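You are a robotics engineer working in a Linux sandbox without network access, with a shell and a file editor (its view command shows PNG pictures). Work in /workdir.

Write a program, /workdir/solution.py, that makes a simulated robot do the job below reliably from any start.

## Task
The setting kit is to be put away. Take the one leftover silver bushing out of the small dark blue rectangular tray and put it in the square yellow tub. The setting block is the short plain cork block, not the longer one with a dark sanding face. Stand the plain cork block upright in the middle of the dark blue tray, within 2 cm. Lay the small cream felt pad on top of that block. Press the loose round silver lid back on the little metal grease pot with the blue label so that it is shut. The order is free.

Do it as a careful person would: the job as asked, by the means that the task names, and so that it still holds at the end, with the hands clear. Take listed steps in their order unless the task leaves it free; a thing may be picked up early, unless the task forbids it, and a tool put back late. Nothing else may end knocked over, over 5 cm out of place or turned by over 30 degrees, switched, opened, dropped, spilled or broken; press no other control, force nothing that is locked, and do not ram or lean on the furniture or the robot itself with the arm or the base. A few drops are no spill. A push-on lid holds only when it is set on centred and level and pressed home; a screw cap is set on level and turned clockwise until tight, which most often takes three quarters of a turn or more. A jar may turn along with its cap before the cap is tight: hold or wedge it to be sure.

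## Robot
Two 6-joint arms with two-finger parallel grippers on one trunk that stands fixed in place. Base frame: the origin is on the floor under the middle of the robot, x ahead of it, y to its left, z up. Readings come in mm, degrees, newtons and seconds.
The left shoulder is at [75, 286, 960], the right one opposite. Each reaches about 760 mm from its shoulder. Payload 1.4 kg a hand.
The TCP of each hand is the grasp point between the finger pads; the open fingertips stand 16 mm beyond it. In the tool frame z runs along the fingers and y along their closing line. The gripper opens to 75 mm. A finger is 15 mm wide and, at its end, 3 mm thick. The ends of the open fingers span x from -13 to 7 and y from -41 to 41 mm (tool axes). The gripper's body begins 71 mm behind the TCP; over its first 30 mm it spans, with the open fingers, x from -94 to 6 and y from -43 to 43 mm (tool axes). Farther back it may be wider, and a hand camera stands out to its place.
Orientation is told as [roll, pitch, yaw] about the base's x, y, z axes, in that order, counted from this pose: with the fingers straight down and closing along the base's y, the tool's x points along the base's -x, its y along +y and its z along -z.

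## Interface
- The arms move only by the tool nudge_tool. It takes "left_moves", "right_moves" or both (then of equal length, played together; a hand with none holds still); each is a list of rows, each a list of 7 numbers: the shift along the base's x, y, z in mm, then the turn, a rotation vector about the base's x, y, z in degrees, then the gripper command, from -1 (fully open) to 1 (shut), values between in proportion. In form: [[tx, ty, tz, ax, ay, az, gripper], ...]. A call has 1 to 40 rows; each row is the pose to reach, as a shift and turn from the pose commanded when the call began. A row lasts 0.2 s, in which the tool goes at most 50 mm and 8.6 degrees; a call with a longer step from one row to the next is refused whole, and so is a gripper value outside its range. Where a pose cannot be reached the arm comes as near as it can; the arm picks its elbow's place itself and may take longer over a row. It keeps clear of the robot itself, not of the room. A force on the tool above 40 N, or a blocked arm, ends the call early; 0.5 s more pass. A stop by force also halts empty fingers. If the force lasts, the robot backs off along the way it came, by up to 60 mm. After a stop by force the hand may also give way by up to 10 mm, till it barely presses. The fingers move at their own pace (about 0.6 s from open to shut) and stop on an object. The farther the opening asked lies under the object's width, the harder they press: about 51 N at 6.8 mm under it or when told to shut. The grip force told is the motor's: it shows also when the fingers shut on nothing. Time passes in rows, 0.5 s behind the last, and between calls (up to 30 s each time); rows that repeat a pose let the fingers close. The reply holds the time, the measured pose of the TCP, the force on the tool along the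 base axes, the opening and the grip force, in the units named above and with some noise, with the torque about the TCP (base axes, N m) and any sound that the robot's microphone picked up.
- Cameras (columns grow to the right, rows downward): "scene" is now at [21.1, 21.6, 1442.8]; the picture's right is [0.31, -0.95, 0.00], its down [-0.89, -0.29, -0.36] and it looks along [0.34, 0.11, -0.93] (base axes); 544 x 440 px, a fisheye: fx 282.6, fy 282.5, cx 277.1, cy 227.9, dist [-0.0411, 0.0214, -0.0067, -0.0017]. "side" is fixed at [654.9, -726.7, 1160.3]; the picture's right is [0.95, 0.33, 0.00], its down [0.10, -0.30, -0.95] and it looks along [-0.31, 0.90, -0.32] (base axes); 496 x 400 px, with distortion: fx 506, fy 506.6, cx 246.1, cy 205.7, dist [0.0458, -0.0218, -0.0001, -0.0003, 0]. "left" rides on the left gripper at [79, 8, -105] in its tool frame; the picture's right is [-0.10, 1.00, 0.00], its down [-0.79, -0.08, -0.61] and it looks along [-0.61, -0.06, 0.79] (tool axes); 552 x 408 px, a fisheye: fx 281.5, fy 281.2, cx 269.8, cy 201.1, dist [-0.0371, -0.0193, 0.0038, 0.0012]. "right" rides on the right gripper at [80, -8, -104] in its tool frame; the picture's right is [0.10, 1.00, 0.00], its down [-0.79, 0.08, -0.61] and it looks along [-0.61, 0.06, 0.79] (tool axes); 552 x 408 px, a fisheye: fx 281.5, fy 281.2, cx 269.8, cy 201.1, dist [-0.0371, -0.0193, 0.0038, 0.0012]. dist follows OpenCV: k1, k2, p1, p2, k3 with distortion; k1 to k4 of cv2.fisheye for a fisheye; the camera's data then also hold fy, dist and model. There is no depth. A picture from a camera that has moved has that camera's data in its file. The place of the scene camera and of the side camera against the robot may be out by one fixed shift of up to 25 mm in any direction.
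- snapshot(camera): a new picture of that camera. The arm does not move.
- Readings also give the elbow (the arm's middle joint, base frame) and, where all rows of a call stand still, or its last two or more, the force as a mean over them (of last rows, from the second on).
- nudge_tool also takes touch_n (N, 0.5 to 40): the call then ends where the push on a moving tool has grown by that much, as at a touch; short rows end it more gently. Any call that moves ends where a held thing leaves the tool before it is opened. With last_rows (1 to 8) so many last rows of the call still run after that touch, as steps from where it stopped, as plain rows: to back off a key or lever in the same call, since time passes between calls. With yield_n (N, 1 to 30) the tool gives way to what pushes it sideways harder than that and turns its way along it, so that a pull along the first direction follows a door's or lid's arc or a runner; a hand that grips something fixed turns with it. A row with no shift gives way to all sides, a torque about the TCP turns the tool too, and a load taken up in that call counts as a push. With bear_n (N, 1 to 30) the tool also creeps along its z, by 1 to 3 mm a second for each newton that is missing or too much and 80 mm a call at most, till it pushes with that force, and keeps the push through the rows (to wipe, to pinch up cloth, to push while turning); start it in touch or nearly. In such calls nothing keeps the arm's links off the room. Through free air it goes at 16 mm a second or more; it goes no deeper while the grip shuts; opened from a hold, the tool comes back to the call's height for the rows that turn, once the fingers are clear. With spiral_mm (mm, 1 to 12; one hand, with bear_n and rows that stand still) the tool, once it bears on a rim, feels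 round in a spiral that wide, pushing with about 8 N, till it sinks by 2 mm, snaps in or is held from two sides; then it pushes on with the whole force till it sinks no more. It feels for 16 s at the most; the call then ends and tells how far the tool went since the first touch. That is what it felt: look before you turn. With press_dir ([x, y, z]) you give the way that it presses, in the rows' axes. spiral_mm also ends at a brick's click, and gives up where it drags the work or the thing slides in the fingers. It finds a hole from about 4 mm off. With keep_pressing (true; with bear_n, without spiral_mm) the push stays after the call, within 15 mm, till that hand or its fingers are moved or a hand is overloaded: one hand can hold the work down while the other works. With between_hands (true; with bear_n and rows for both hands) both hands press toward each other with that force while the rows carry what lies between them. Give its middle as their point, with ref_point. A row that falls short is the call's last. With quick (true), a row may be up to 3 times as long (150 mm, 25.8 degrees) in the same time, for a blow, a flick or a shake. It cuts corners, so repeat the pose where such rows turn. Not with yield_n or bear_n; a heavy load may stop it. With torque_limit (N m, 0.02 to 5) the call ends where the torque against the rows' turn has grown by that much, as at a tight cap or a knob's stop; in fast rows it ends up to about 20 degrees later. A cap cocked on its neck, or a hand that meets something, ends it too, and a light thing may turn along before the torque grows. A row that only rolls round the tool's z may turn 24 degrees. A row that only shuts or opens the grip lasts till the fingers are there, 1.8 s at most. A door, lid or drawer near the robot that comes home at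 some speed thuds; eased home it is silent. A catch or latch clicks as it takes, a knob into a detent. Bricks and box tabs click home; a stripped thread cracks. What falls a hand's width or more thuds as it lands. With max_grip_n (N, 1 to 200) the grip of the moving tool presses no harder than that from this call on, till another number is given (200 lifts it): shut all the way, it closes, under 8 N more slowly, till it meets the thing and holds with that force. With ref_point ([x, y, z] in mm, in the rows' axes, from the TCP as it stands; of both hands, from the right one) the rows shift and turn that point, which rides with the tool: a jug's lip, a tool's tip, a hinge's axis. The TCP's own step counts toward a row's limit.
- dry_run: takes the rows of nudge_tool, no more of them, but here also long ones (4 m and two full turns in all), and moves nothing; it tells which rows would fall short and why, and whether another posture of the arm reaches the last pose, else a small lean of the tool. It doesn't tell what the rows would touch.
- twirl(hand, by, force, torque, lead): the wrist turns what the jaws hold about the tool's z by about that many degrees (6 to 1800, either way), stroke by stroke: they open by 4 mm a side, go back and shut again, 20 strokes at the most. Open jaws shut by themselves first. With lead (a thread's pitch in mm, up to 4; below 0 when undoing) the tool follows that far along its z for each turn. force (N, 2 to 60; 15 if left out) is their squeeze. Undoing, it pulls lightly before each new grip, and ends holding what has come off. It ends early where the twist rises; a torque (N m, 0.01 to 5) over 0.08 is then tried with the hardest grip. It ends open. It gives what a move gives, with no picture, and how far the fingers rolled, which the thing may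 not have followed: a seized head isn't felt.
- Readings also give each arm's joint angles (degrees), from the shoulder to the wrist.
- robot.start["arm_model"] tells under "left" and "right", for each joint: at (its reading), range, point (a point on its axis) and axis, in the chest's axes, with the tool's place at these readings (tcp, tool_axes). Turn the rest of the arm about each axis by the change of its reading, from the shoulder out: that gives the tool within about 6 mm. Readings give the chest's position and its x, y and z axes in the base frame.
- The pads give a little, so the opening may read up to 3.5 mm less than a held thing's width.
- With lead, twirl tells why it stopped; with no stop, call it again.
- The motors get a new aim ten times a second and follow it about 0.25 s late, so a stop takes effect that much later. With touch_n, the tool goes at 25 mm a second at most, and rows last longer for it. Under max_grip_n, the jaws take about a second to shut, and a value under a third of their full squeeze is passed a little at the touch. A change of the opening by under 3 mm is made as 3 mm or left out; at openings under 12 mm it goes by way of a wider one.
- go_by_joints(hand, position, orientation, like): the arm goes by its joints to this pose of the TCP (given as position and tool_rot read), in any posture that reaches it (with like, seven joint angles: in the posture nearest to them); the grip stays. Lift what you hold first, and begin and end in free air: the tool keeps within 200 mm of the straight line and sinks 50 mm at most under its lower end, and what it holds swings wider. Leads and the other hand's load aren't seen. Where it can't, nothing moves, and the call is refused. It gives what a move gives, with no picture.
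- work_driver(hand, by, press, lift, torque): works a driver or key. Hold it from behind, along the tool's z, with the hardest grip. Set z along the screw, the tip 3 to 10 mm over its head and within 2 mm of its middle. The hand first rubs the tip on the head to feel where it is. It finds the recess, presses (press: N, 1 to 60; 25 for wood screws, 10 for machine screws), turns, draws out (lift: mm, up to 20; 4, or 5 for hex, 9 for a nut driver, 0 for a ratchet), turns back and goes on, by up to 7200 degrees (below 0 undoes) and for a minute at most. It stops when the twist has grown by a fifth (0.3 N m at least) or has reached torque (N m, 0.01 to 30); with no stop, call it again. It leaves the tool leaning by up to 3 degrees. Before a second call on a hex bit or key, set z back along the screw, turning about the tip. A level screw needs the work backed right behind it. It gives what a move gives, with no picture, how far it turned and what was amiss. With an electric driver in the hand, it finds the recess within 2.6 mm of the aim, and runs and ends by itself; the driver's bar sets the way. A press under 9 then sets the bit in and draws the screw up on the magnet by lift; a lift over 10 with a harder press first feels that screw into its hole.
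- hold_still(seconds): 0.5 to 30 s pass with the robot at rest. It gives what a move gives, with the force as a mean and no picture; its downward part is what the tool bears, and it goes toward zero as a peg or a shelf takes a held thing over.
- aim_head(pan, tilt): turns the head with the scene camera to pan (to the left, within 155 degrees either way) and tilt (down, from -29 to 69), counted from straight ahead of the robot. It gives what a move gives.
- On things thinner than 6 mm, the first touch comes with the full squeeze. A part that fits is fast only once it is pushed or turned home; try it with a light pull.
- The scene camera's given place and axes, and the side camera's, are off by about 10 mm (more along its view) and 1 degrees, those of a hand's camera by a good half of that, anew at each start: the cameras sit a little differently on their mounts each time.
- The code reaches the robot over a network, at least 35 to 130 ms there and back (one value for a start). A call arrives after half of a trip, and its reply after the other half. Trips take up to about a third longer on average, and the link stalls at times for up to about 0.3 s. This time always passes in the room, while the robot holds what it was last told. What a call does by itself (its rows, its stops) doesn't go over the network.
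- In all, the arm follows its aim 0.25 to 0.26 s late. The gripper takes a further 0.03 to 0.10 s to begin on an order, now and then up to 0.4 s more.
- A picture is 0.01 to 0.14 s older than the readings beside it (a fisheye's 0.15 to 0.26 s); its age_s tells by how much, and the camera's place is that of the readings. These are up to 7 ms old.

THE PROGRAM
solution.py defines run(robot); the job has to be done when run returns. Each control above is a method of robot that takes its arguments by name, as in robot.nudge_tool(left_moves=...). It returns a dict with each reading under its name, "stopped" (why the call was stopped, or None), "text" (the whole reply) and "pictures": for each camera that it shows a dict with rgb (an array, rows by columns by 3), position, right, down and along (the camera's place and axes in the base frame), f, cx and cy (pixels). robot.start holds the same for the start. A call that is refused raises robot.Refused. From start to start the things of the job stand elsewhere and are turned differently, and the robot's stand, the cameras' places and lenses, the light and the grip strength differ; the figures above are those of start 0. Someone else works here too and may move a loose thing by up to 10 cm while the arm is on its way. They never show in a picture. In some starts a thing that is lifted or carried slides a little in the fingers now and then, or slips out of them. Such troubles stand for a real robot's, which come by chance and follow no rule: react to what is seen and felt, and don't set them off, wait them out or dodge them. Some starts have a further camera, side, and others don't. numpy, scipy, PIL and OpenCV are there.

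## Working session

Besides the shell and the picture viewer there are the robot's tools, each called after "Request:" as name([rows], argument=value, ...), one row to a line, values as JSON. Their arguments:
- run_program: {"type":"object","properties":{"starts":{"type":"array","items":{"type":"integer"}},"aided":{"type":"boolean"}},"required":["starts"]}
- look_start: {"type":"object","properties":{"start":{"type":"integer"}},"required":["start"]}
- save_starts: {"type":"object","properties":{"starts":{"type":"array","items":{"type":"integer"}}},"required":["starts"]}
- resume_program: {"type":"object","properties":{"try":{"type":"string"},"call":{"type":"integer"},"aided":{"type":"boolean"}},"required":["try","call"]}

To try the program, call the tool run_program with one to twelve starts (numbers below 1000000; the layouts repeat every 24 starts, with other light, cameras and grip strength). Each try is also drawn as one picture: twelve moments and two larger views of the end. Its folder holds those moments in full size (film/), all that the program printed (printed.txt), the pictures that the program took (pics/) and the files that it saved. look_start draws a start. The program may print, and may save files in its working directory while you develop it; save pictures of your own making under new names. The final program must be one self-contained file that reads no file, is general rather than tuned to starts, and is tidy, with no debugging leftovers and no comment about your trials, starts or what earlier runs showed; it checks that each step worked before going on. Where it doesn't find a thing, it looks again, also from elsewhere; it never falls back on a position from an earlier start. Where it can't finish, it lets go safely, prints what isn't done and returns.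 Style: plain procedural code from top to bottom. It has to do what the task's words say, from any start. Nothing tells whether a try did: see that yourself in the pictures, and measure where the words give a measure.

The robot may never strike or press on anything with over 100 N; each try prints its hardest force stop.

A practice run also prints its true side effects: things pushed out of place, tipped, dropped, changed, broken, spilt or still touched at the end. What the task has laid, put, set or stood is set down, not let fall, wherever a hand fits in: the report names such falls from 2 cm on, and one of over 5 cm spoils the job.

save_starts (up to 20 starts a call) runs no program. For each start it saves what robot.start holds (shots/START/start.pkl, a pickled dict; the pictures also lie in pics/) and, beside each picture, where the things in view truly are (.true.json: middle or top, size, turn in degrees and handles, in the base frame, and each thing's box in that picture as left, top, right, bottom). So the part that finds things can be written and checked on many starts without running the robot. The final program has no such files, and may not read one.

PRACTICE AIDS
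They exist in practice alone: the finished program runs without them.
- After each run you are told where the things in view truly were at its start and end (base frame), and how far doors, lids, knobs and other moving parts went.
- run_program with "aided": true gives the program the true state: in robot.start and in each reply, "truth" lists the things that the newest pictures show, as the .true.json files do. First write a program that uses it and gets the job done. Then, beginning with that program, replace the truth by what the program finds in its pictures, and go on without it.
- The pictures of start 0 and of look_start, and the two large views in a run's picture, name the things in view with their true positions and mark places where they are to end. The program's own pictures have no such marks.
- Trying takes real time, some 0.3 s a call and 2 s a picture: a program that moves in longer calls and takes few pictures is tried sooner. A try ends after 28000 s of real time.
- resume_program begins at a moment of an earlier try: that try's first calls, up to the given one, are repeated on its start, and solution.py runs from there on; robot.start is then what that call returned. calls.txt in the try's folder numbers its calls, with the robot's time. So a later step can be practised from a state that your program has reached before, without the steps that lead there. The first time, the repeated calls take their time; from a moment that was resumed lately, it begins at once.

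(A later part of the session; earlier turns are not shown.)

```bash
cd /workdir; cat src/a_geo.py src/e_move.py src/f_look.py src/g_plan.py
```

```text
"""Put the setting kit away: lid on the pot, bushing into the tub, block into the tray, pad on the block.

The arms' readings are off by centimetres and degrees, so each hand camera is first calibrated
against its own fingers and against the grain of the bench. Things are found by fitting their
outlines to the pictures. Poses are 4 x 4 matrices in the base frame, in mm.
"""
import cv2
import numpy as np
from scipy.signal import fftconvolve
from scipy.spatial.transform import Rotation

BENCH_Z = 760.0
UP = np.array([0.0, 0.0, 1.0])
FINGERS_DOWN = np.diag([-1.0, 1.0, -1.0])
JOINTS = [0, 1, 3, 4, 5, 6]

# A finger in tool axes, from its tip up: z, x of its front edge, and how far its outer and inner face lie out.
FINGER = np.array([[16, -6.7, 3.4, 0.9], [7.8, -14.5, 5.1, 0.9], [-0.4, -21.4, 6.4, 0.9], [-8.6, -29.3, 8.3, 1.6],
                   [-16.8, -36.5, 10.4, 2], [-27, -46.2, 15.1, 2.7], [-37.2, -56.1, 19.3, 3.3], [-47.5, -73, 24, 4],
                   [-55.5, -96, 28, 4], [-71, -96, 30, 4]])
FINGER_BACK = 5.3
WEDGE = np.radians(43)

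# The joints' friction as the lag in degrees that sets them going, and their stiffness in N m per radian.
FRICTION = np.array([0.18, 0.6, 0.42, 0.27, 0.25, 0.3])
STIFFNESS = np.array([80, 80, 80, 10, 10, 10])

# With the elbow straighter than this, friction reads as a large force on the tool.
LEAST_BEND = 30

# Each thing as rings (length, width, corner radius, height) from its foot up; x runs along its length.
SHAPES = {"tray": [(85.5, 57.5, 5.5, 2), (89.5, 62, 5.5, 16.5)], "tub": [(59, 59, 12, 0.5), (64, 64, 13, 69)],
          "block": [(49, 31, 3, 2), (49, 31, 3, 43)], "pad": [(59, 36, 0.5, 0), (59, 36, 0.5, 3.5)],
          "sanding block": [(70, 40, 3, 1), (70, 40, 3, 25)],
          "pot": [(29.6, 29.6, 14.8, 3.8), (29.6, 29.6, 14.8, 22.2), (31.2, 31.2, 15.6, 33)],
          "lid": [(37.2, 37.2, 18.6, 0), (37.2, 37.2, 18.6, 7.7)],
          "bushing": [(13.4, 13.4, 6.7, 0.7), (7.8, 7.8, 3.9, 13.6)]}
HEIGHTS = {"tray": 19, "tub": 70, "block": 45, "pad": 4, "sanding block": 26, "pot": 33, "lid": 9, "bushing": 14}
TRAY_FLOOR = 8.0
ROUND = ("pot", "lid", "bushing")
PALE = ("block", "pad")
TARGETS = {"lid": "pot", "bushing": "tub", "block": "tray", "pad": "block"}
SEATS = {"lid": 29, "bushing": 4, "block": TRAY_FLOOR, "pad": HEIGHTS["block"]}

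# What a loose thing may be found on besides the bench, and how high.
BASES = {"lid": ("pot", 31), "bushing": ("tray", TRAY_FLOOR), "block": ("tray", TRAY_FLOOR), "pad": ("block", HEIGHTS["block"])}

# Each thing's colour and its spread, as brightness, yellowness and blue share; the pot's is that of its label.
CORK = [(-0.2, 0.02, -0.19), (0.6, 0.016, 0.05)]
METAL = [(0.1, 0.015, -0.06), (0.9, 0.02, 0.075)]
COLOURS = {"tub": [(-0.4, 0.07, -0.47), (0.6, 0.04, 0.09)], "tray": [(-1.0, -0.02, 0.0), (0.55, 0.04, 0.08)],
           "pot": [(-0.65, -0.05, 0.13), (0.5, 0.045, 0.11)], "sanding block": CORK, "block": CORK,
           "pad": [(0.45, 0.037, -0.125), (0.45, 0.016, 0.04)], "lid": METAL, "bushing": METAL}

# The rating from which a fit is taken for the thing, on the bench and on the tray's plain floor.
SURE = {"tub": 0.75, "tray": 0.75, "pot": 0.75, "sanding block": 0.85, "block": 0.67, "pad": 0.75, "lid": 0.8,
        "bushing": 0.85}
SURE_IN_TRAY = 0.6
LOOKALIKES = {"block": "sanding block", "sanding block": "block"}

# The fingertips' height over the thing's foot, the tool point over its middle, the squeeze, the cost of a crosswise grasp.
GRASPS = {"lid": {"tips": 0, "middle": [-1.5, 0, 12], "squeeze": 200},
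          "bushing": {"tips": 6.5, "middle": [-1.5, 0, 12], "squeeze": 200},
          "block": {"tips": 22, "middle": [-4, 0, 4], "squeeze": 200, "crosswise": 1},
          "pad": {"tips": 0, "middle": [0, 0, 14], "squeeze": 8, "crosswise": 8}}

# Postures of the left hand's first look round (x, y, z, yaw, lean); the right hand's are their mirror image.
SURVEY = [(335, 270, 905, 45, 0), (440, 290, 885, -10, 10), (535, 240, 895, 10, 27), (505, 120, 890, -50, 25),
          (410, 90, 870, -90, 5), (335, 70, 915, 0, 0)]


# ---------------------------------------------------------------- geometry

def frame(position, axes=np.eye(3)):
    pose = np.eye(4)
    pose[:3, :3], pose[:3, 3] = axes, position
    return pose


def turn(axis, degrees):
    return Rotation.from_euler(axis, degrees, degrees=True).as_matrix()


def carried(pose, points):
    return np.asarray(points, float) @ pose[:3, :3].T + pose[:3, 3]


def shifted(pose, shift):
    return frame(pose[:3, 3] + shift, pose[:3, :3])


def stepped(pose, step):
    """The pose turned about its own origin by step[:3] (radians) and shifted by step[3:]."""
    return frame(pose[:3, 3] + step[3:], cv2.Rodrigues(np.float64(step[:3]))[0] @ pose[:3, :3])


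def step_between(start, goal):
    return np.r_[Rotation.from_matrix(goal[:3, :3] @ start[:3, :3].T).as_rotvec(), goal[:3, 3] - start[:3, 3]]


def yaw_of(pose):
    return np.degrees(np.arctan2(pose[1, 0], pose[0, 0]))


def apart(one, other):
    return np.linalg.norm(one[:2, 3] - other[:2, 3])


def near(one, other, distance, degrees=12):
    step = step_between(one, other)
    return np.linalg.norm(step[3:]) < distance and np.degrees(np.linalg.norm(step[:3])) < degrees


def skew(vectors):
    return np.cross(np.eye(3), vectors[:, None, :])


def ring(length, width, radius, z, count=32):
    """Points round a rectangle with rounded corners, at height z."""
    angle = (np.arange(count) + 0.5) * 2 * np.pi / count
    c, s = np.cos(angle), np.sin(angle)
    return np.c_[np.sign(c) * (length / 2 - radius) + radius * c, np.sign(s) * (width / 2 - radius) + radius * s,
                 np.full(count, float(z))]


def solid(name):
    return np.vstack([ring(*size) for size in SHAPES[name]])


def spaced(loop, count):
    """So many points at even steps round a closed line."""
    loop = np.vstack([loop, loop[0]])
    along = np.r_[0, np.cumsum(np.linalg.norm(np.diff(loop, axis=0), axis=1))]
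    return np.stack([np.interp((np.arange(count) + 0.5) / count * along[-1], along, axis) for axis in loop.T], 1)


def forward(arm, joints):
    """The tool's pose as read at these joint angles, and each joint's turn and shift of it per radian."""
    pose, axes, points = frame(arm["chest"]), [], []
    for j, axis, point in zip(JOINTS, arm["axes"], arm["points"]):
        axes.append(pose[:3, :3] @ axis)
        points.append(carried(pose, point))
        spin = cv2.Rodrigues(axis * np.radians(joints[j] - arm["home joints"][j]))[0]
        pose = pose @ frame(point - spin @ point, spin)
    pose = pose @ arm["home"]
    return pose, np.c_[axes, np.cross(axes, pose[:3, 3] - points)].T


def inverse(arm, goal, joints):
    """Joint angles for a pose, from a first guess, and the degrees to spare to the nearest end (below 0: none)."""
    joints, scale = np.array(joints, float), np.array([200, 200, 200, 1, 1, 1])
    for _ in range(25):
        pose, rates = forward(arm, joints)
        miss, rates = step_between(pose, goal) * scale, rates * scale[:, None]
        if np.linalg.norm(miss) < 0.1:
            return joints, min(np.min(joints[JOINTS] - arm["ends"][:, 0]), np.min(arm["ends"][:, 1] - joints[JOINTS]))
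        change = np.degrees(np.linalg.solve(rates.T @ rates + 25 * np.eye(6), rates.T @ miss))
        joints[JOINTS] += change * min(1, 25 / np.abs(change).max())
    return joints, -99.0


# ---------------------------------------------------------------- moving

def leaning(yaw, lean):
    """Tool axes: fingers down, leant away from the camera, and turned about the upright."""
    return turn("z", yaw) @ turn("y", -lean) @ FINGERS_DOWN


def azimuth(arm, point):
    return np.degrees(np.arctan2(*(point - arm["points"][0])[1::-1]))


def wrapped(degrees):
    return (degrees + 180) % 360 - 180


def twist_of(arm, pose):
    """How far the hand is turned from pointing along its arm."""
    return wrapped(yaw_of(pose @ frame(0, FINGERS_DOWN)) - azimuth(arm, pose[:3, 3]))


def aim_for(arm, goal):
    """The pose and joint angles to be read when the tool truly is at the goal, and the degrees to spare."""
    heading, twist = azimuth(arm, goal[:3, 3]), twist_of(arm, goal)
    aim, joints = goal, [-arm["side"] * heading, 55, 0, 65, 70, 90, arm["side"] * twist]
    joints, spare = inverse(arm, aim, joints)
    for _ in range(2 if spare > -20 else 0):
        aim = stepped(aim, step_between(true_pose(arm, joints, aim), goal))
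        joints, spare = inverse(arm, aim, joints)
    return aim, joints, spare


def eased(arm, aims, pace):
    """One pose a row through the aims, at most about pace mm a row, starting and ending gently."""
    poses, joints, marks = [arm["aim"], *aims], inverse(arm, arm["aim"], arm["joints"])[0], [0]
    steps = [step_between(start, end) for start, end in zip(poses, poses[1:])]
    for step, aim in zip(steps, aims):
        before, joints = joints, inverse(arm, aim, joints)[0]
        marks.append(marks[-1] + 1e-6 + max(np.linalg.norm(step[3:]), 6 * np.degrees(np.linalg.norm(step[:3])),
                                            7 * np.abs(joints - before)[:4].max()) / pace)
    count = int(1.6 * marks[-1]) + 3
    places = np.interp((1 - np.cos(np.linspace(0, np.pi, count + 1)[1:-1])) / 2 * marks[-1], marks, range(len(marks)))
    return [stepped(poses[int(place)], steps[int(place)] * (place % 1)) for place in places] + [aims[-1]] * 2


def send(arm, aims, pace=40, **options):
    """Aims at these poses (as read) in turn, with the opening asked. Tells whether all the rows ran.

    A hand that has lost its load stays where it is.
    """
    poses, grip = eased(arm, aims, pace), float(np.clip(1 - arm["opening"] / 37.5, -1, 1))
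    for first in range(0, len(poses), 40):
        if arm["load"] and not holding(arm):
            return False
        steps = [step_between(arm["aim"], pose) for pose in poses[first:first + 40]]
        rows = [[*map(float, step[3:]), *map(float, np.degrees(step[:3])), grip] for step in steps]
        try:
            reply = arm["robot"].nudge_tool(**{arm["hand"] + "_moves": rows}, **options)
        except arm["robot"].Refused:
            return False
        note(arm, reply)
        if reply["stopped"] or "out of reach" in reply["text"]:
            arm["aim"] = arm["tool"]
            return False
        arm["aim"] = stepped(arm["aim"], steps[-1])
    return True


def joint_lag(arm):
    """By how many degrees the joints trail their aim, and their turn and shift of the tool per degree."""
    rates = forward(arm, arm["joints"])[1] * np.radians(1)
    return np.linalg.solve(rates, step_between(arm["tool"], arm["aim"])), rates


def missed_by(arm, goal):
    step = step_between(hand_pose(arm), goal)
    return max(np.linalg.norm(step[3:]), 2 * np.degrees(np.linalg.norm(step[:3])) - 1)


def reach(arm, goal, within=3.0, pace=25, tries=5):
    """Goes straight to a true pose, leading each joint by its friction. Tells by how many mm it missed."""
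    for attempt in range(tries):
        if missed_by(arm, goal) < within:
            break
        step = step_between(hand_pose(arm), goal)
        lag, rates = joint_lag(arm)
        need = np.linalg.solve(rates, step)
        if attempt == 0:
            lag = np.clip(lag, -1.4 * FRICTION, 1.4 * FRICTION)
        lag += np.tanh(need / 0.25) * np.maximum(0, FRICTION * 0.8 ** attempt - lag * np.sign(need))
        start = stepped(arm["tool"], rates @ lag)
        if not send(arm, [start, stepped(start, step)], pace if attempt == 0 else min(pace, 8)):
            break
    return missed_by(arm, goal)


def press(arm, newtons):
    """Bears straight down with about this force where the hand is, by the joints' springiness."""
    rates = forward(arm, arm["joints"])[1]
    aim = stepped(arm["tool"], rates @ (rates[5] * -newtons / 1000 / STIFFNESS))
    return send(arm, [aim], 8)


def grip(arm, opening, **options):
    arm["opening"] = opening
    return send(arm, [arm["aim"]], **options)


def finger_points(opening):
    edges = [line for lines in finger_edges(opening, np.arange(16, -71, -3.0)) for line in lines]
    return np.vstack(edges + [(edges[i] + edges[i + 2]) / 2 for i in (0, 3)])


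def hand_points(opening):
    """Points on the fingers and their tips' way in, the gripper's body, the camera and its stalk, in tool axes."""
    closing = np.vstack([finger_points(max(6, opening - less)) for less in (10, 20)])
    body = np.stack(np.meshgrid(np.linspace(-96, 8, 7), np.linspace(-45, 45, 6), [-71, -101]), -1).reshape(-1, 3)
    camera = [grid(1, 1, 3) * [16, 24, 16] + [x, 0, z] for x, z in ((79, -105), (45, -120), (20, -125))]
    return np.vstack([finger_points(opening), closing[closing[:, 2] > 6], body, *camera])


def clearance(things, points, but):
    """The least distance from the points to the things. The tray and the tub are only walls."""
    least = 99.0
    for name, pose in things.items():
        if name not in but:
            local, rings = (points - pose[:3, 3]) @ pose[:3, :3], np.array(SHAPES[name])
            length, width, radius = (np.interp(local[:, 2], rings[:, 3], rings[:, i]) for i in range(3))
            out = np.abs(local[:, :2]) - np.c_[length / 2 - radius, width / 2 - radius]
            beside = np.linalg.norm(np.maximum(out, 0), axis=1) + np.minimum(out.max(1), 0) - radius
            if name in ("tray", "tub"):
                beside = np.abs(beside + 1) - 1
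            gaps = np.c_[beside, local[:, 2] - HEIGHTS[name]]
            least = min(least, np.min(np.linalg.norm(np.maximum(gaps, 0), axis=1) + np.minimum(gaps.max(1), 0)))
    return least


def lift_for(arm, pose, height):
    """The shift upward that brings the hand and its load from this pose to above that height."""
    points = hand_points(arm["width"])
    if arm["load"]:
        points = np.vstack([points, carried(arm["held"], solid(arm["load"]))])
    return UP * max(0, height - carried(pose, points)[:, 2].min())


def swept(arm, goal):
    """Poses, each as read and true, on the way that the joints take to a true pose."""
    way = [(joints, forward(arm, joints)[0]) for joints in np.linspace(arm["joints"], aim_for(arm, goal)[1], 7)]
    return [(tool, true_pose(arm, joints, tool)) for joints, tool in way]


def swing(arm, goal, within):
    """Rises above all that stands near the way, swings over by the joints and comes down to a true pose."""
    way = swept(arm, goal)
    height = 35 + max([BENCH_Z + 15] + [pose[2, 3] + HEIGHTS[name] for name, pose in arm["things"].items()
                                        if min(apart(pose, at) for _, at in way) < 140])
    start, over = (shifted(pose, lift_for(arm, pose, height)) for pose in (hand_pose(arm), goal))
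    if reach(arm, start, 10) > 15:
        return False
    if not send(arm, [shifted(tool, lift_for(arm, pose, height)) for tool, pose in swept(arm, over)[1:]]):
        return False
    return reach(arm, over, 10) < 15 and reach(arm, goal, within) < within + 6


def park(arm):
    """Takes the hand out of the way, to the near corner on its own side."""
    rest = frame([270, 410 * arm["side"], 940], leaning(25 * arm["side"], 0))
    return apart(hand_pose(arm), rest) < 40 or swing(arm, rest, 15) or swing(arm, rest, 15)


def travel(arm, goal, within=4.0):
    return park(arm["other"]) and swing(arm, goal, within)


# ---------------------------------------------------------------- looking

def snap(arm):
    view = view_of(arm["robot"].snapshot(camera=arm["hand"])["pictures"][arm["hand"]])
    view.update(hand=arm["hand"], tool=arm["tool"], joints=arm["joints"], width=arm["width"])
    return view


def place_view(arm, view):
    """Masks the hand in a view and adds the view to the calibration."""
    hide_hand(view, view["pose"] @ np.linalg.inv(arm["mount"]), view["width"])
    return register(arm, view)


def look(arm, *wanted):
    """Takes a picture, and another if its grain fits no earlier one. Tells which things it shows."""
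    for _ in range(2):
        view = snap(arm)
        shot = place_view(arm, view)
        view["pose"] = shot["pose"]
        if shot["matched"]:
            break
        note(arm, arm["robot"].hold_still(seconds=1))
    if arm["load"]:
        view = without(view, {arm["load"]: hand_pose(arm) @ arm["held"]})
    return notice(view, arm["things"], wanted)


def look_from(arm, name, point, yaw):
    """Looks for a thing from above this point, if the arm reaches there. Tells whether it was found."""
    poses = [frame([*point[:2], 875], leaning(yaw, lean)) for lean in (10, 25, 40)]
    pose = next((pose for pose in poses if aim_for(arm, shifted(pose, 20 * UP))[2] > 5), None)
    return pose is not None and travel(arm, shifted(pose, lift_for(arm, pose, 855)), 10) and name in look(arm, name)


def look_round(arm, name, place):
    """Looks for a thing from above this place and from all round it. Tells whether it was found."""
    heading = azimuth(arm, place)
    views = (0, 0, 0), (55, 40, 0), (-55, 40, 0), (0, -80, 0), (0, 30, 110), (0, 30, -110), (0, 120, 0)
    return any(look_from(arm, name, place + turn("z", heading) @ [ahead, aside, 0], heading + twist)
               for twist, ahead, aside in views)


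def nearest(arms, pose):
    return min(arms, key=lambda arm: np.linalg.norm(pose[:3, 3] - arm["points"][0]))


def locate(arms, name):
    """Makes sure that a thing's pose is known, if need be by looking over the whole bench with these arms."""
    things = arms[0]["things"]
    if name == "bushing" and name not in things and locate(arms, "tray"):
        look_round(nearest(arms, things["tray"]), name, things["tray"][:3, 3])
    return name in things or any(look_from(arm, name, [x, y * arm["side"]], yaw * arm["side"] + twist)
                                 for arm in arms for twist in (-30, 30) for x, y, _, yaw, _ in SURVEY)


def survey(arm):
    """Views of the arm's side of the bench from several postures, each with its shot. They calibrate the arm."""
    poses = [frame([x, y * arm["side"], z], leaning(yaw * arm["side"], lean)) for x, y, z, yaw, lean in SURVEY]
    views = [snap(arm) for pose in poses if travel(arm, pose, 15)]
    mounts = [camera_mount(view, view["tool"]) for view in views]
    arm["mount"] = stepped(mounts[0], np.median([step_between(mounts[0], mount) for mount in mounts], axis=0))
    return [(view, place_view(arm, view)) for view in views]


def take_stock(arms):
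    """Surveys the bench with both arms and notes where the things are."""
    taken, things = [pair for arm in arms for pair in survey(arm)], arms[0]["things"]
    join_hands(arms[0]["chart"])
    views = [dict(view, pose=shot["pose"]) for view, shot in taken]
    for name in COLOURS:
        pose = find(views, name, things)
        if pose is not None:
            things[name] = pose
    for name in ("tub", "tray", "pot", "block", "pad", "lid"):
        locate(arms, name)


# ---------------------------------------------------------------- choosing hand and grasp

def backed(pose, rise):
    """The pose drawn up by so much, and back along the middle of the fingers' wedge where that leans."""
    lean = np.arccos(np.clip(-pose[2, 2], -1, 1))
    return shifted(pose, rise * (UP - np.r_[pose[:2, 2], 0] / (np.sin(lean) + 1e-9) * np.tan(max(0, lean - WEDGE / 2))))


def best_pose(arm, options, opening, but, gap):
    """Of (cost, pose) options, the cheapest that is clear of the things and in reach. Poses that failed cost more."""
    points, rated, best = hand_points(opening), [], (np.inf, None)
    for cost, pose in options:
        twist = twist_of(arm, pose)
        if abs(twist) < 110 and np.linalg.norm((pose[:3, 3] - arm["points"][0])[:2]) < 740:
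            room = clearance(arm["things"], carried(pose, points), but)
            if room > gap:
                cost += 6 * sum(near(pose, failed, 20, 35) for failed in arm["failures"])
                rated.append((cost + (twist / 70) ** 2 + (max(0, gap + 6 - room) / 2) ** 2, pose))
    for cost, pose in sorted(rated, key=lambda option: option[0]):
        if cost >= best[0]:
            break
        spare = aim_for(arm, backed(pose, 885 - pose[2, 3]))[2]
        spare = min(spare, aim_for(arm, pose)[2]) if spare > 2 else spare
        cost += (max(0, 12 - spare) / 4) ** 2
        if spare > 2 and cost < best[0]:
            best = cost, pose
    return best


def grasps(name, pose):
    """Groups of (cost, tool pose) options; after any grasp of a group the thing can be set down alike."""
    groups = {}
    for lean in (10, 0, 20, 30, 40):
        for yaw in range(0, 360, 15 if name in ROUND else 90):
            axes = leaning(yaw_of(pose) + yaw, lean)
            lowest = min(axes[2] @ [x, 0, 16] for x in (FINGER[0, 1], FINGER_BACK))
            grasp = frame(pose[:3, 3] + [*-(axes @ GRASPS[name]["middle"])[:2], GRASPS[name]["tips"] - lowest], axes)
            cost = ((lean - 8) / 15) ** 2 + (0 if name in ROUND or yaw % 180 == 0 else GRASPS[name]["crosswise"])
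            groups.setdefault({"bushing": 0, "lid": lean}.get(name, (lean, yaw)), []).append((cost, grasp))
    return groups.values()


def spots(things, name, held):
    """(cost, tool pose) options that set a thing, held like this, in its place."""
    target = things[TARGETS[name]]
    if name == "bushing":
        return tub_spots(target)
    turns = {"lid": range(0, 360, 15), "block": [a + b for a in (0, 180) for b in (0, -9, 9, -18, 18)],
             "pad": range(0, 360, 15)}[name]
    return [(0 if name == "lid" else (wrapped(2 * yaw) / 40) ** 2,
             upright(target[:3, 3] + SEATS[name] * UP, yaw_of(target) + yaw) @ np.linalg.inv(held)) for yaw in turns]


def tub_spots(tub):
    """The finger wedge centred in the tub's mouth, as deep as may be, so that the bushing hardly falls."""
    options = []
    for lean in range(15, 65, 5):
        points = finger_points(14) @ leaning(0, lean).T
        lowest = points[:, 2].min()
        for depth in range(44, 19, -3):
            inside = points[points[:, 2] < lowest + depth + 4, 0]
            pose = frame([-(inside.min() + inside.max()) / 2, 0, HEIGHTS["tub"] - depth - lowest], leaning(0, lean))
            cost = ((46 - depth) / 5) ** 2 + ((lean - 22) / 25) ** 2
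            options += [(cost, tub @ upright(0, side + yaw) @ pose) for side in (0, 90, 180, 270) for yaw in (0, 15, -15, 30, -30)]
    return options


def opening_for(name, held):
    return min(75, girth(name, held) + 22)


def best_spot(arm, name, held):
    options = spots(arm["things"], name, held)
    if name == "bushing":
        return best_pose(arm, options, 14, {name}, 3.5)
    return best_pose(arm, options, opening_for(name, held), {name, "block"} if name == "pad" else {name}, 2)


def plan(arms, name):
    """The arm and the thing's pose in its tool axes that suit both taking it and setting it down, or None."""
    pose, best, choice = arms[0]["things"][name], np.inf, None
    for arm in arms:
        for options in grasps(name, pose):
            opening = opening_for(name, np.linalg.inv(options[0][1]) @ pose)
            cost, grasp = best_pose(arm, options, opening, {name}, 2)
            if cost < best:
                held = np.linalg.inv(grasp) @ pose
                cost += best_spot(arm, name, held)[0]
                if cost < best:
                    best, choice = cost, (arm, held)
    return choice
```

```bash
cd /workdir; cat src/b_see.py src/d_find.py
```

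```text
# ---------------------------------------------------------------- pictures

CONTRAST = np.float32([0.12, 1, 1])


def project(view, points):
    """Pixels of base-frame points in a fisheye view."""
    lens, local = view["lens"], (points - view["pose"][:3, 3]) @ view["pose"][:3, :3]
    off = np.hypot(local[..., 0], local[..., 1]) + 1e-9
    angle = np.arctan2(off, local[..., 2])
    spread = angle * np.polyval([*lens["dist"][::-1], 1], np.minimum(angle, 1.5) ** 2) / off
    return np.stack([lens["f"] * spread * local[..., 0] + lens["cx"],
                     lens["fy"] * spread * local[..., 1] + lens["cy"]], -1)


def sample(image, pixels):
    flat = np.float32(pixels).reshape(-1, pixels.shape[-2], 2)
    values = cv2.remap(image, flat[..., 0], flat[..., 1], cv2.INTER_LINEAR)
    return values.reshape(pixels.shape[:-1] + image.shape[2:])


def blur(image, sigma):
    return cv2.GaussianBlur(image, (0, 0), sigma)


def view_of(picture):
    """A picture as brightness (0 for the wood), green share and blue share, with exposure and cast set by the wood."""
    rgb = blur(np.float32(picture["rgb"]) / 255, 0.6)
    light = np.where(rgb < 0.04045, rgb / 12.92, ((rgb + 0.055) / 1.055) ** 2.4)
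    red, green, blue = blur(light, 1.5)[::3, ::3].reshape(-1, 3).T
    wood = (red > 1.6 * green) & (red < 5 * green) & (red > 3 * blue) & (red > 0.004)
    if wood.sum() > 500:
        cast = np.percentile(green[wood] / red[wood], 20) / 0.33
        light *= 0.133 / np.percentile(green[wood], 60) * cast ** np.float32([0.9, 0, -0.5])
    rgb = np.where(light < 0.00313, light * 12.92, 1.055 * light ** (1 / 2.4) - 0.055)
    total = rgb.sum(-1) + 0.16
    colour = np.dstack([np.log(total / 1.42), (rgb[..., 1] - rgb[..., 0]) / total, (rgb[..., 2] - rgb[..., 0]) / total])
    colour = np.float32(colour)
    rows, columns = np.indices(total.shape)
    free = np.hypot(columns - picture["cx"], rows - picture["cy"]) < 0.96 * picture["f"]
    free[:3] = free[-3:] = False
    axes = Rotation.from_matrix(np.array([picture["right"], picture["down"], picture["along"]]).T).as_matrix()
    return {"colour": colour, "smooth": blur(colour, 0.8), "free": np.float32(free), "pose": frame(picture["position"], axes),
            "lens": {key: picture[key] for key in ("f", "fy", "cx", "cy", "dist")}}


def hide(view, points):
    """Marks what lies behind the convex body with these points as not seen."""
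    hull = cv2.convexHull(np.int32(np.round(project(view, points))))
    cv2.fillConvexPoly(view["free"], hull, 0)
    cv2.polylines(view["free"], [hull], True, 0, 7)


def finger_edges(opening, heights):
    """For each finger its outer back edge, inner front edge and outer front edge, in tool axes."""
    front, thick, gap = (np.interp(-heights, -FINGER[:, 0], FINGER[:, i]) for i in (1, 2, 3))
    back = np.full(len(heights), FINGER_BACK)
    return [[np.c_[x, side * (opening / 2 + y), heights] for x, y in ((back, thick), (front, gap), (front, thick))]
            for side in (-1, 1)]


def hide_hand(view, tool, opening):
    for edges in finger_edges(opening, np.linspace(16, -66, 20)):
        hide(view, carried(tool, np.vstack(edges)))
    view["free"][int(project(view, carried(tool, [-50, 0, -34]))[1]):] = 0


# ---------------------------------------------------------------- outlines of things

def outline(name, pose, eye):
    """Points on the edges of a thing that show from the eye, and the edges' directions there."""
    eye, lines = carried(np.linalg.inv(pose), eye), []
    if name == "fingers":
        lines += [line for edges in finger_edges(75, np.arange(14, -32, -2.0)) for line in edges[:2]]
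        lines += [np.c_[np.full(5, FINGER_BACK), side * np.linspace(38.8, 40.2, 5), np.full(5, 16)] for side in (-1, 1)]
    if name in ("tray", "tub", "block", "sanding block"):
        corners = solid(name)
        flat = np.float32(100 * (corners - eye)[:, :2] / np.maximum((eye - corners)[:, 2:], 1))
        lines.append(spaced(corners[cv2.convexHull(flat, returnPoints=False)[:, 0]], 72))
    if name in ("tub", "pad", "pot", "lid", "bushing"):
        lines.append(spaced(ring(*SHAPES[name][-1]), 48))
    if name in ("pot", "bushing"):
        angle = np.arctan2(eye[1], eye[0]) + np.linspace(-1, 1, 18) * (1.2 if name == "pot" else 1.8)
        lines += [np.c_[r * np.cos(angle), r * np.sin(angle), np.full(18, z)] for _, _, r, z in SHAPES[name][:-1]]
    return carried(pose, np.vstack(lines)), np.vstack([np.gradient(line, axis=0) for line in lines]) @ pose[:3, :3].T


def edge_pixels(view, name, pose):
    """The outline's points, their pixels, their normals in the picture and the pixels' change per mm."""
    points, directions = outline(name, pose, view["pose"][:3, 3])
    pixels = project(view, points)
    rates = np.stack([project(view, points + axis) - project(view, points - axis) for axis in 0.5 * np.eye(3)], -1)
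    along = np.einsum("nij,nj->ni", rates, directions)
    return points, pixels, along[:, ::-1] * [1, -1] / (np.linalg.norm(along, axis=1, keepdims=True) + 1e-9), rates


def edge_strength(view, pixels, normals, reach):
    change = sample(view["colour"], pixels + reach * normals) - sample(view["colour"], pixels - reach * normals)
    return np.sqrt(change ** 2 @ CONTRAST ** 2)


def edge_support(view, pixels, normals, reach):
    """The share of the visible outline that lies on an edge, and the share that is visible."""
    free = sample(view["free"], pixels)
    across, along = (edge_strength(view, pixels, way, reach) for way in (normals, normals[:, ::-1] * [1, -1]))
    strength = np.sqrt(np.clip((across - along - 0.006) / 0.06, 0, 1))
    return (strength * free).sum(-1) / np.maximum(free.sum(-1), 0.35 * free.shape[-1]), free.mean(-1)


def coarse_fit(view, name, pose, shifts, yaws):
    """The best of the poses that these shifts and turns about the upright give."""
    best, best_support = pose, -1
    for yaw in yaws:
        turned = frame(pose[:3, 3], turn("z", yaw) @ pose[:3, :3])
        _, pixels, normals, rates = edge_pixels(view, name, turned)
        moved = pixels + (rates @ shifts.T).transpose(2, 0, 1)
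        support = edge_support(view, moved, normals, 1.5)[0] + edge_support(view, moved, normals, 3)[0]
        if support.max() > best_support:
            best, best_support = shifted(turned, shifts[support.argmax()]), support.max()
    return best


def fine_fit(view, name, pose, spread, reach=5):
    """Draws the outline onto the nearest edges. spread tells how far the pose may turn (degrees) and shift."""
    start, stiffness = pose, 1 / (np.r_[np.radians(spread[:3]), spread[3:]] + 1e-5) ** 2
    for width in (reach, reach, reach * 0.7, 3, 2.5, 2, 2):
        points, pixels, normals, rates = edge_pixels(view, name, pose)
        offsets = np.arange(-width, width + 0.01, 0.25)
        strength = edge_strength(view, pixels + offsets[:, None, None] * normals, normals, 1)
        peak = (strength * (1 - 0.4 * (offsets[:, None] / width) ** 2)).argmax(0)
        near = np.exp(-(offsets[:, None] - offsets[peak]) ** 2 / 1.5) * strength ** 4 + 1e-16
        miss = offsets @ near / near.sum(0)
        weight = np.clip(strength.max(0) / 0.06, 0, 1) ** 2 * sample(view["free"], pixels) / (1 + (3 * miss / width) ** 2)
        across = np.einsum("ni,nij->nj", normals, rates)
        slopes = np.c_[np.cross(points - pose[:3, 3], across), across]
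        pose = stepped(pose, np.linalg.solve(slopes.T * weight @ slopes + np.diag(stiffness),
                                             slopes.T @ (weight * miss) + stiffness * step_between(pose, start)))
    _, pixels, normals, _ = edge_pixels(view, name, pose)
    support, shown = edge_support(view, pixels, normals, 2)
    return {"pose": pose, "support": support, "shown": shown, "miss": np.average(np.abs(miss), weights=weight + 1e-9)}


def grid(reach, step, axes=2):
    line = np.arange(-reach, reach + 0.01, step)
    return np.stack(np.meshgrid(line, line, line if axes == 3 else [0.0]), -1).reshape(-1, 3)


# ---------------------------------------------------------------- finding things

def upright(point, yaw=0):
    return frame(point, turn("z", yaw))


def likeness(colours, name):
    """From 0 to 1, how like the thing's own these colours are."""
    bright, green, blue = np.moveaxis(colours, -1, 0)
    off = (np.stack([bright, green - 0.55 * blue, blue], -1) - COLOURS[name][0]) / COLOURS[name][1]
    return 1 / (1 + ((off ** 2).sum(-1) / 2.5) ** 3)


def without(view, things):
    """A copy of the view with these things masked."""
    view = dict(view, free=view["free"].copy())
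    for name, pose in things.items():
        if (pose[:3, 3] - view["pose"][:3, 3]) @ view["pose"][:3, 2] > 30:
            hide(view, carried(pose, solid(name)))
    return view


def in_sight(view, name, pose, share=0.45):
    """Whether the view shows enough of a thing at this pose, near and steeply enough to fit it."""
    sight = view["pose"][:3, 3] - pose[:3, 3]
    if np.linalg.norm(sight) > (240 if name == "bushing" else 400) or sight[2] < 0.38 * np.linalg.norm(sight):
        return False
    return sample(view["free"], edge_pixels(view, name, pose)[1]).mean() > share


def rating(view, name, pose):
    """From 0 to 1, how well a thing at this pose accounts for the edges and the colour seen there."""
    patch = np.vstack([spaced(ring(*SHAPES[name][-1]), 20) * part for part in ([0.45, 0.45, 1], [0.8, 0.8, 1], [0.8, 0.8, 0.4])])
    if name == "pot":
        facing = carried(np.linalg.inv(pose), view["pose"][:3, 3])
        patch = np.vstack([ring(30, 30, 15, z) for z in (8, 13, 18)])
        patch = patch[patch[:, :2] @ facing[:2] > 9 * np.linalg.norm(facing[:2])]
    pixels = project(view, carried(pose, patch))
    free = sample(view["free"], pixels) + 0.01
    colour = np.average(likeness(sample(view["smooth"], pixels), name), weights=free)
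    support = edge_support(view, *edge_pixels(view, name, pose)[1:3], 2)[0]
    mirrors_tray = name == "bushing" and pose[2, 3] > BENCH_Z + 1
    return support * np.clip(0.4 + 1.2 * colour, 0.8 if mirrors_tray else 0, 1)


def track(view, name, pose, distance=12):
    """The pose near the one expected that fits the view best."""
    round_one = name in ROUND
    pose = coarse_fit(view, name, pose, grid(distance, 1.5), [0] if round_one else [-8, -4, 0, 4, 8])
    return fine_fit(view, name, pose, [0, 0, 0 if round_one else 10, 10, 10, 0])["pose"]


def guesses(view, name, base):
    """Poses on the bench, or on a base, where edges run like the thing's rim, in colours like its own."""
    if name == "bushing" and base is not None:
        return [base @ upright([x, y, 0]) for x in range(-30, 31, 12) for y in range(-18, 19, 12)]
    (length, width, radius, top), foot = max(SHAPES[name]), BENCH_Z if base is None else base[2, 3]
    plane = BENCH[::2, ::2] + np.float32((foot + top - BENCH_Z) * UP)
    pixels, sight = project(view, plane), view["pose"][:3, 3] - plane
    free = sample(view["free"], pixels) * (np.linalg.norm(sight, axis=-1) < 420)
    flat = sample(view["smooth"], pixels)
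    down, across = np.gradient(flat * CONTRAST, axis=(0, 1))
    edges = ((down + 1j * across) ** 2).sum(-1) * free
    edges /= np.maximum(np.abs(edges), 0.02 ** 2)
    colour = blur(likeness(flat, name) * free, width / (2 if name == "pot" else 7))
    colour = np.minimum(1, 0.1 + colour * (15 if name == "pot" else 1.6))
    if base is not None:
        colour *= np.linalg.norm(plane[..., :2] - base[:2, 3], axis=-1) < 30
    yaws, matches = range(0, 1 if name in ROUND else 90 if length == width else 180, 10), []
    for yaw in yaws:
        rim = spaced(ring(length, width, radius, 0), 96) @ turn("z", yaw).T @ [0.5, 0.5j, 0]
        along, mould = np.gradient(rim), np.zeros((61, 61), np.complex64)
        np.add.at(mould, (np.int32(30.5 + rim.real), np.int32(30.5 + rim.imag)), -np.conj(along / np.abs(along)) ** 2)
        matches.append(fftconvolve(edges, mould / 96, "same").real * colour)
    merit = np.float32(np.max(matches, 0))
    peaks = np.argwhere((merit == cv2.dilate(merit, np.ones((11, 11)))) & (merit > 0.12))
    peaks = sorted(map(tuple, peaks), key=merit.__getitem__, reverse=True)[:4]
    return [upright([*plane[peak][:2], foot], yaws[np.argmax([match[peak] for match in matches])]) for peak in peaks]


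def fits(view, name, base):
    poses = [track(view, name, guess, 6) for guess in guesses(view, name, base)]
    return [(rating(view, name, pose), pose) for pose in poses]


def levels(things, name):
    """Where a thing may stand, on the bench or on its base: the base's top, the things to mask, the rating needed."""
    others = {other: pose for other, pose in things.items() if other != name}
    base, height = BASES.get(name, (None, 0))
    if base not in others:
        return [(None, others, SURE[name])]
    aside = {other: pose for other, pose in others.items() if apart(pose, others[base]) > 30}
    return [(None, others, SURE[name]),
            (shifted(others[base], height * UP), aside, SURE_IN_TRAY if base == "tray" else SURE[name])]


def find(views, name, things, beaten=0):
    """The pose of a thing that fits one of the views best, or None. It has to beat a rating, and its lookalike."""
    best, most = None, 0
    for base, masks, sure in levels(things, name):
        for view in [without(view, masks) for view in views]:
            found = [fit for fit in fits(view, name, base) if fit[0] > sure and in_sight(view, name, fit[1], 0.7)]
            rivals = fits(view, LOOKALIKES[name], base) if found and name in LOOKALIKES else []
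            for score, pose in found:
                least = max([sure, beaten] + [rival for rival, at in rivals if apart(at, pose) < 60])
                merit = (score - least) / np.linalg.norm(view["pose"][:3, 3] - pose[:3, 3])
                if merit > most:
                    best, most = pose, merit
    return best


def hiding(view, things, name):
    """The things that may stand before this one in the view."""
    def distance(other):
        return np.linalg.norm(things[other][:3, 3] + HEIGHTS[other] * UP - view["pose"][:3, 3])

    return {other: pose for other, pose in things.items() if distance(other) < distance(name)
            and not (other == "tray" and apart(pose, things[name]) < 38)}


def notice(view, things, wanted):
    """Brings the things' poses up to date from a view, and tells which it shows. It seeks those that may have left."""
    ratings, seen = dict.fromkeys(wanted, 0), set()
    for name, pose in things.items():
        clear = without(view, hiding(view, things, name))
        if in_sight(clear, name, pose):
            pose = track(clear, name, pose)
            ratings[name] = rating(clear, name, pose)
            if ratings[name] > (0.65 if name not in wanted else 0.4 if name in PALE else 0.5):
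                things[name] = pose
                seen.add(name)
    for name in [name for name in COLOURS if name in ratings]:
        if ratings[name] < (0.95 if name in wanted else 0.7 if name in TARGETS.values() else 0):
            pose = find([view], name, things, ratings[name] + 0.03)
            if pose is not None and (name in wanted or apart(pose, things[name]) < 130):
                things[name] = pose
                seen.add(name)
    return seen
```

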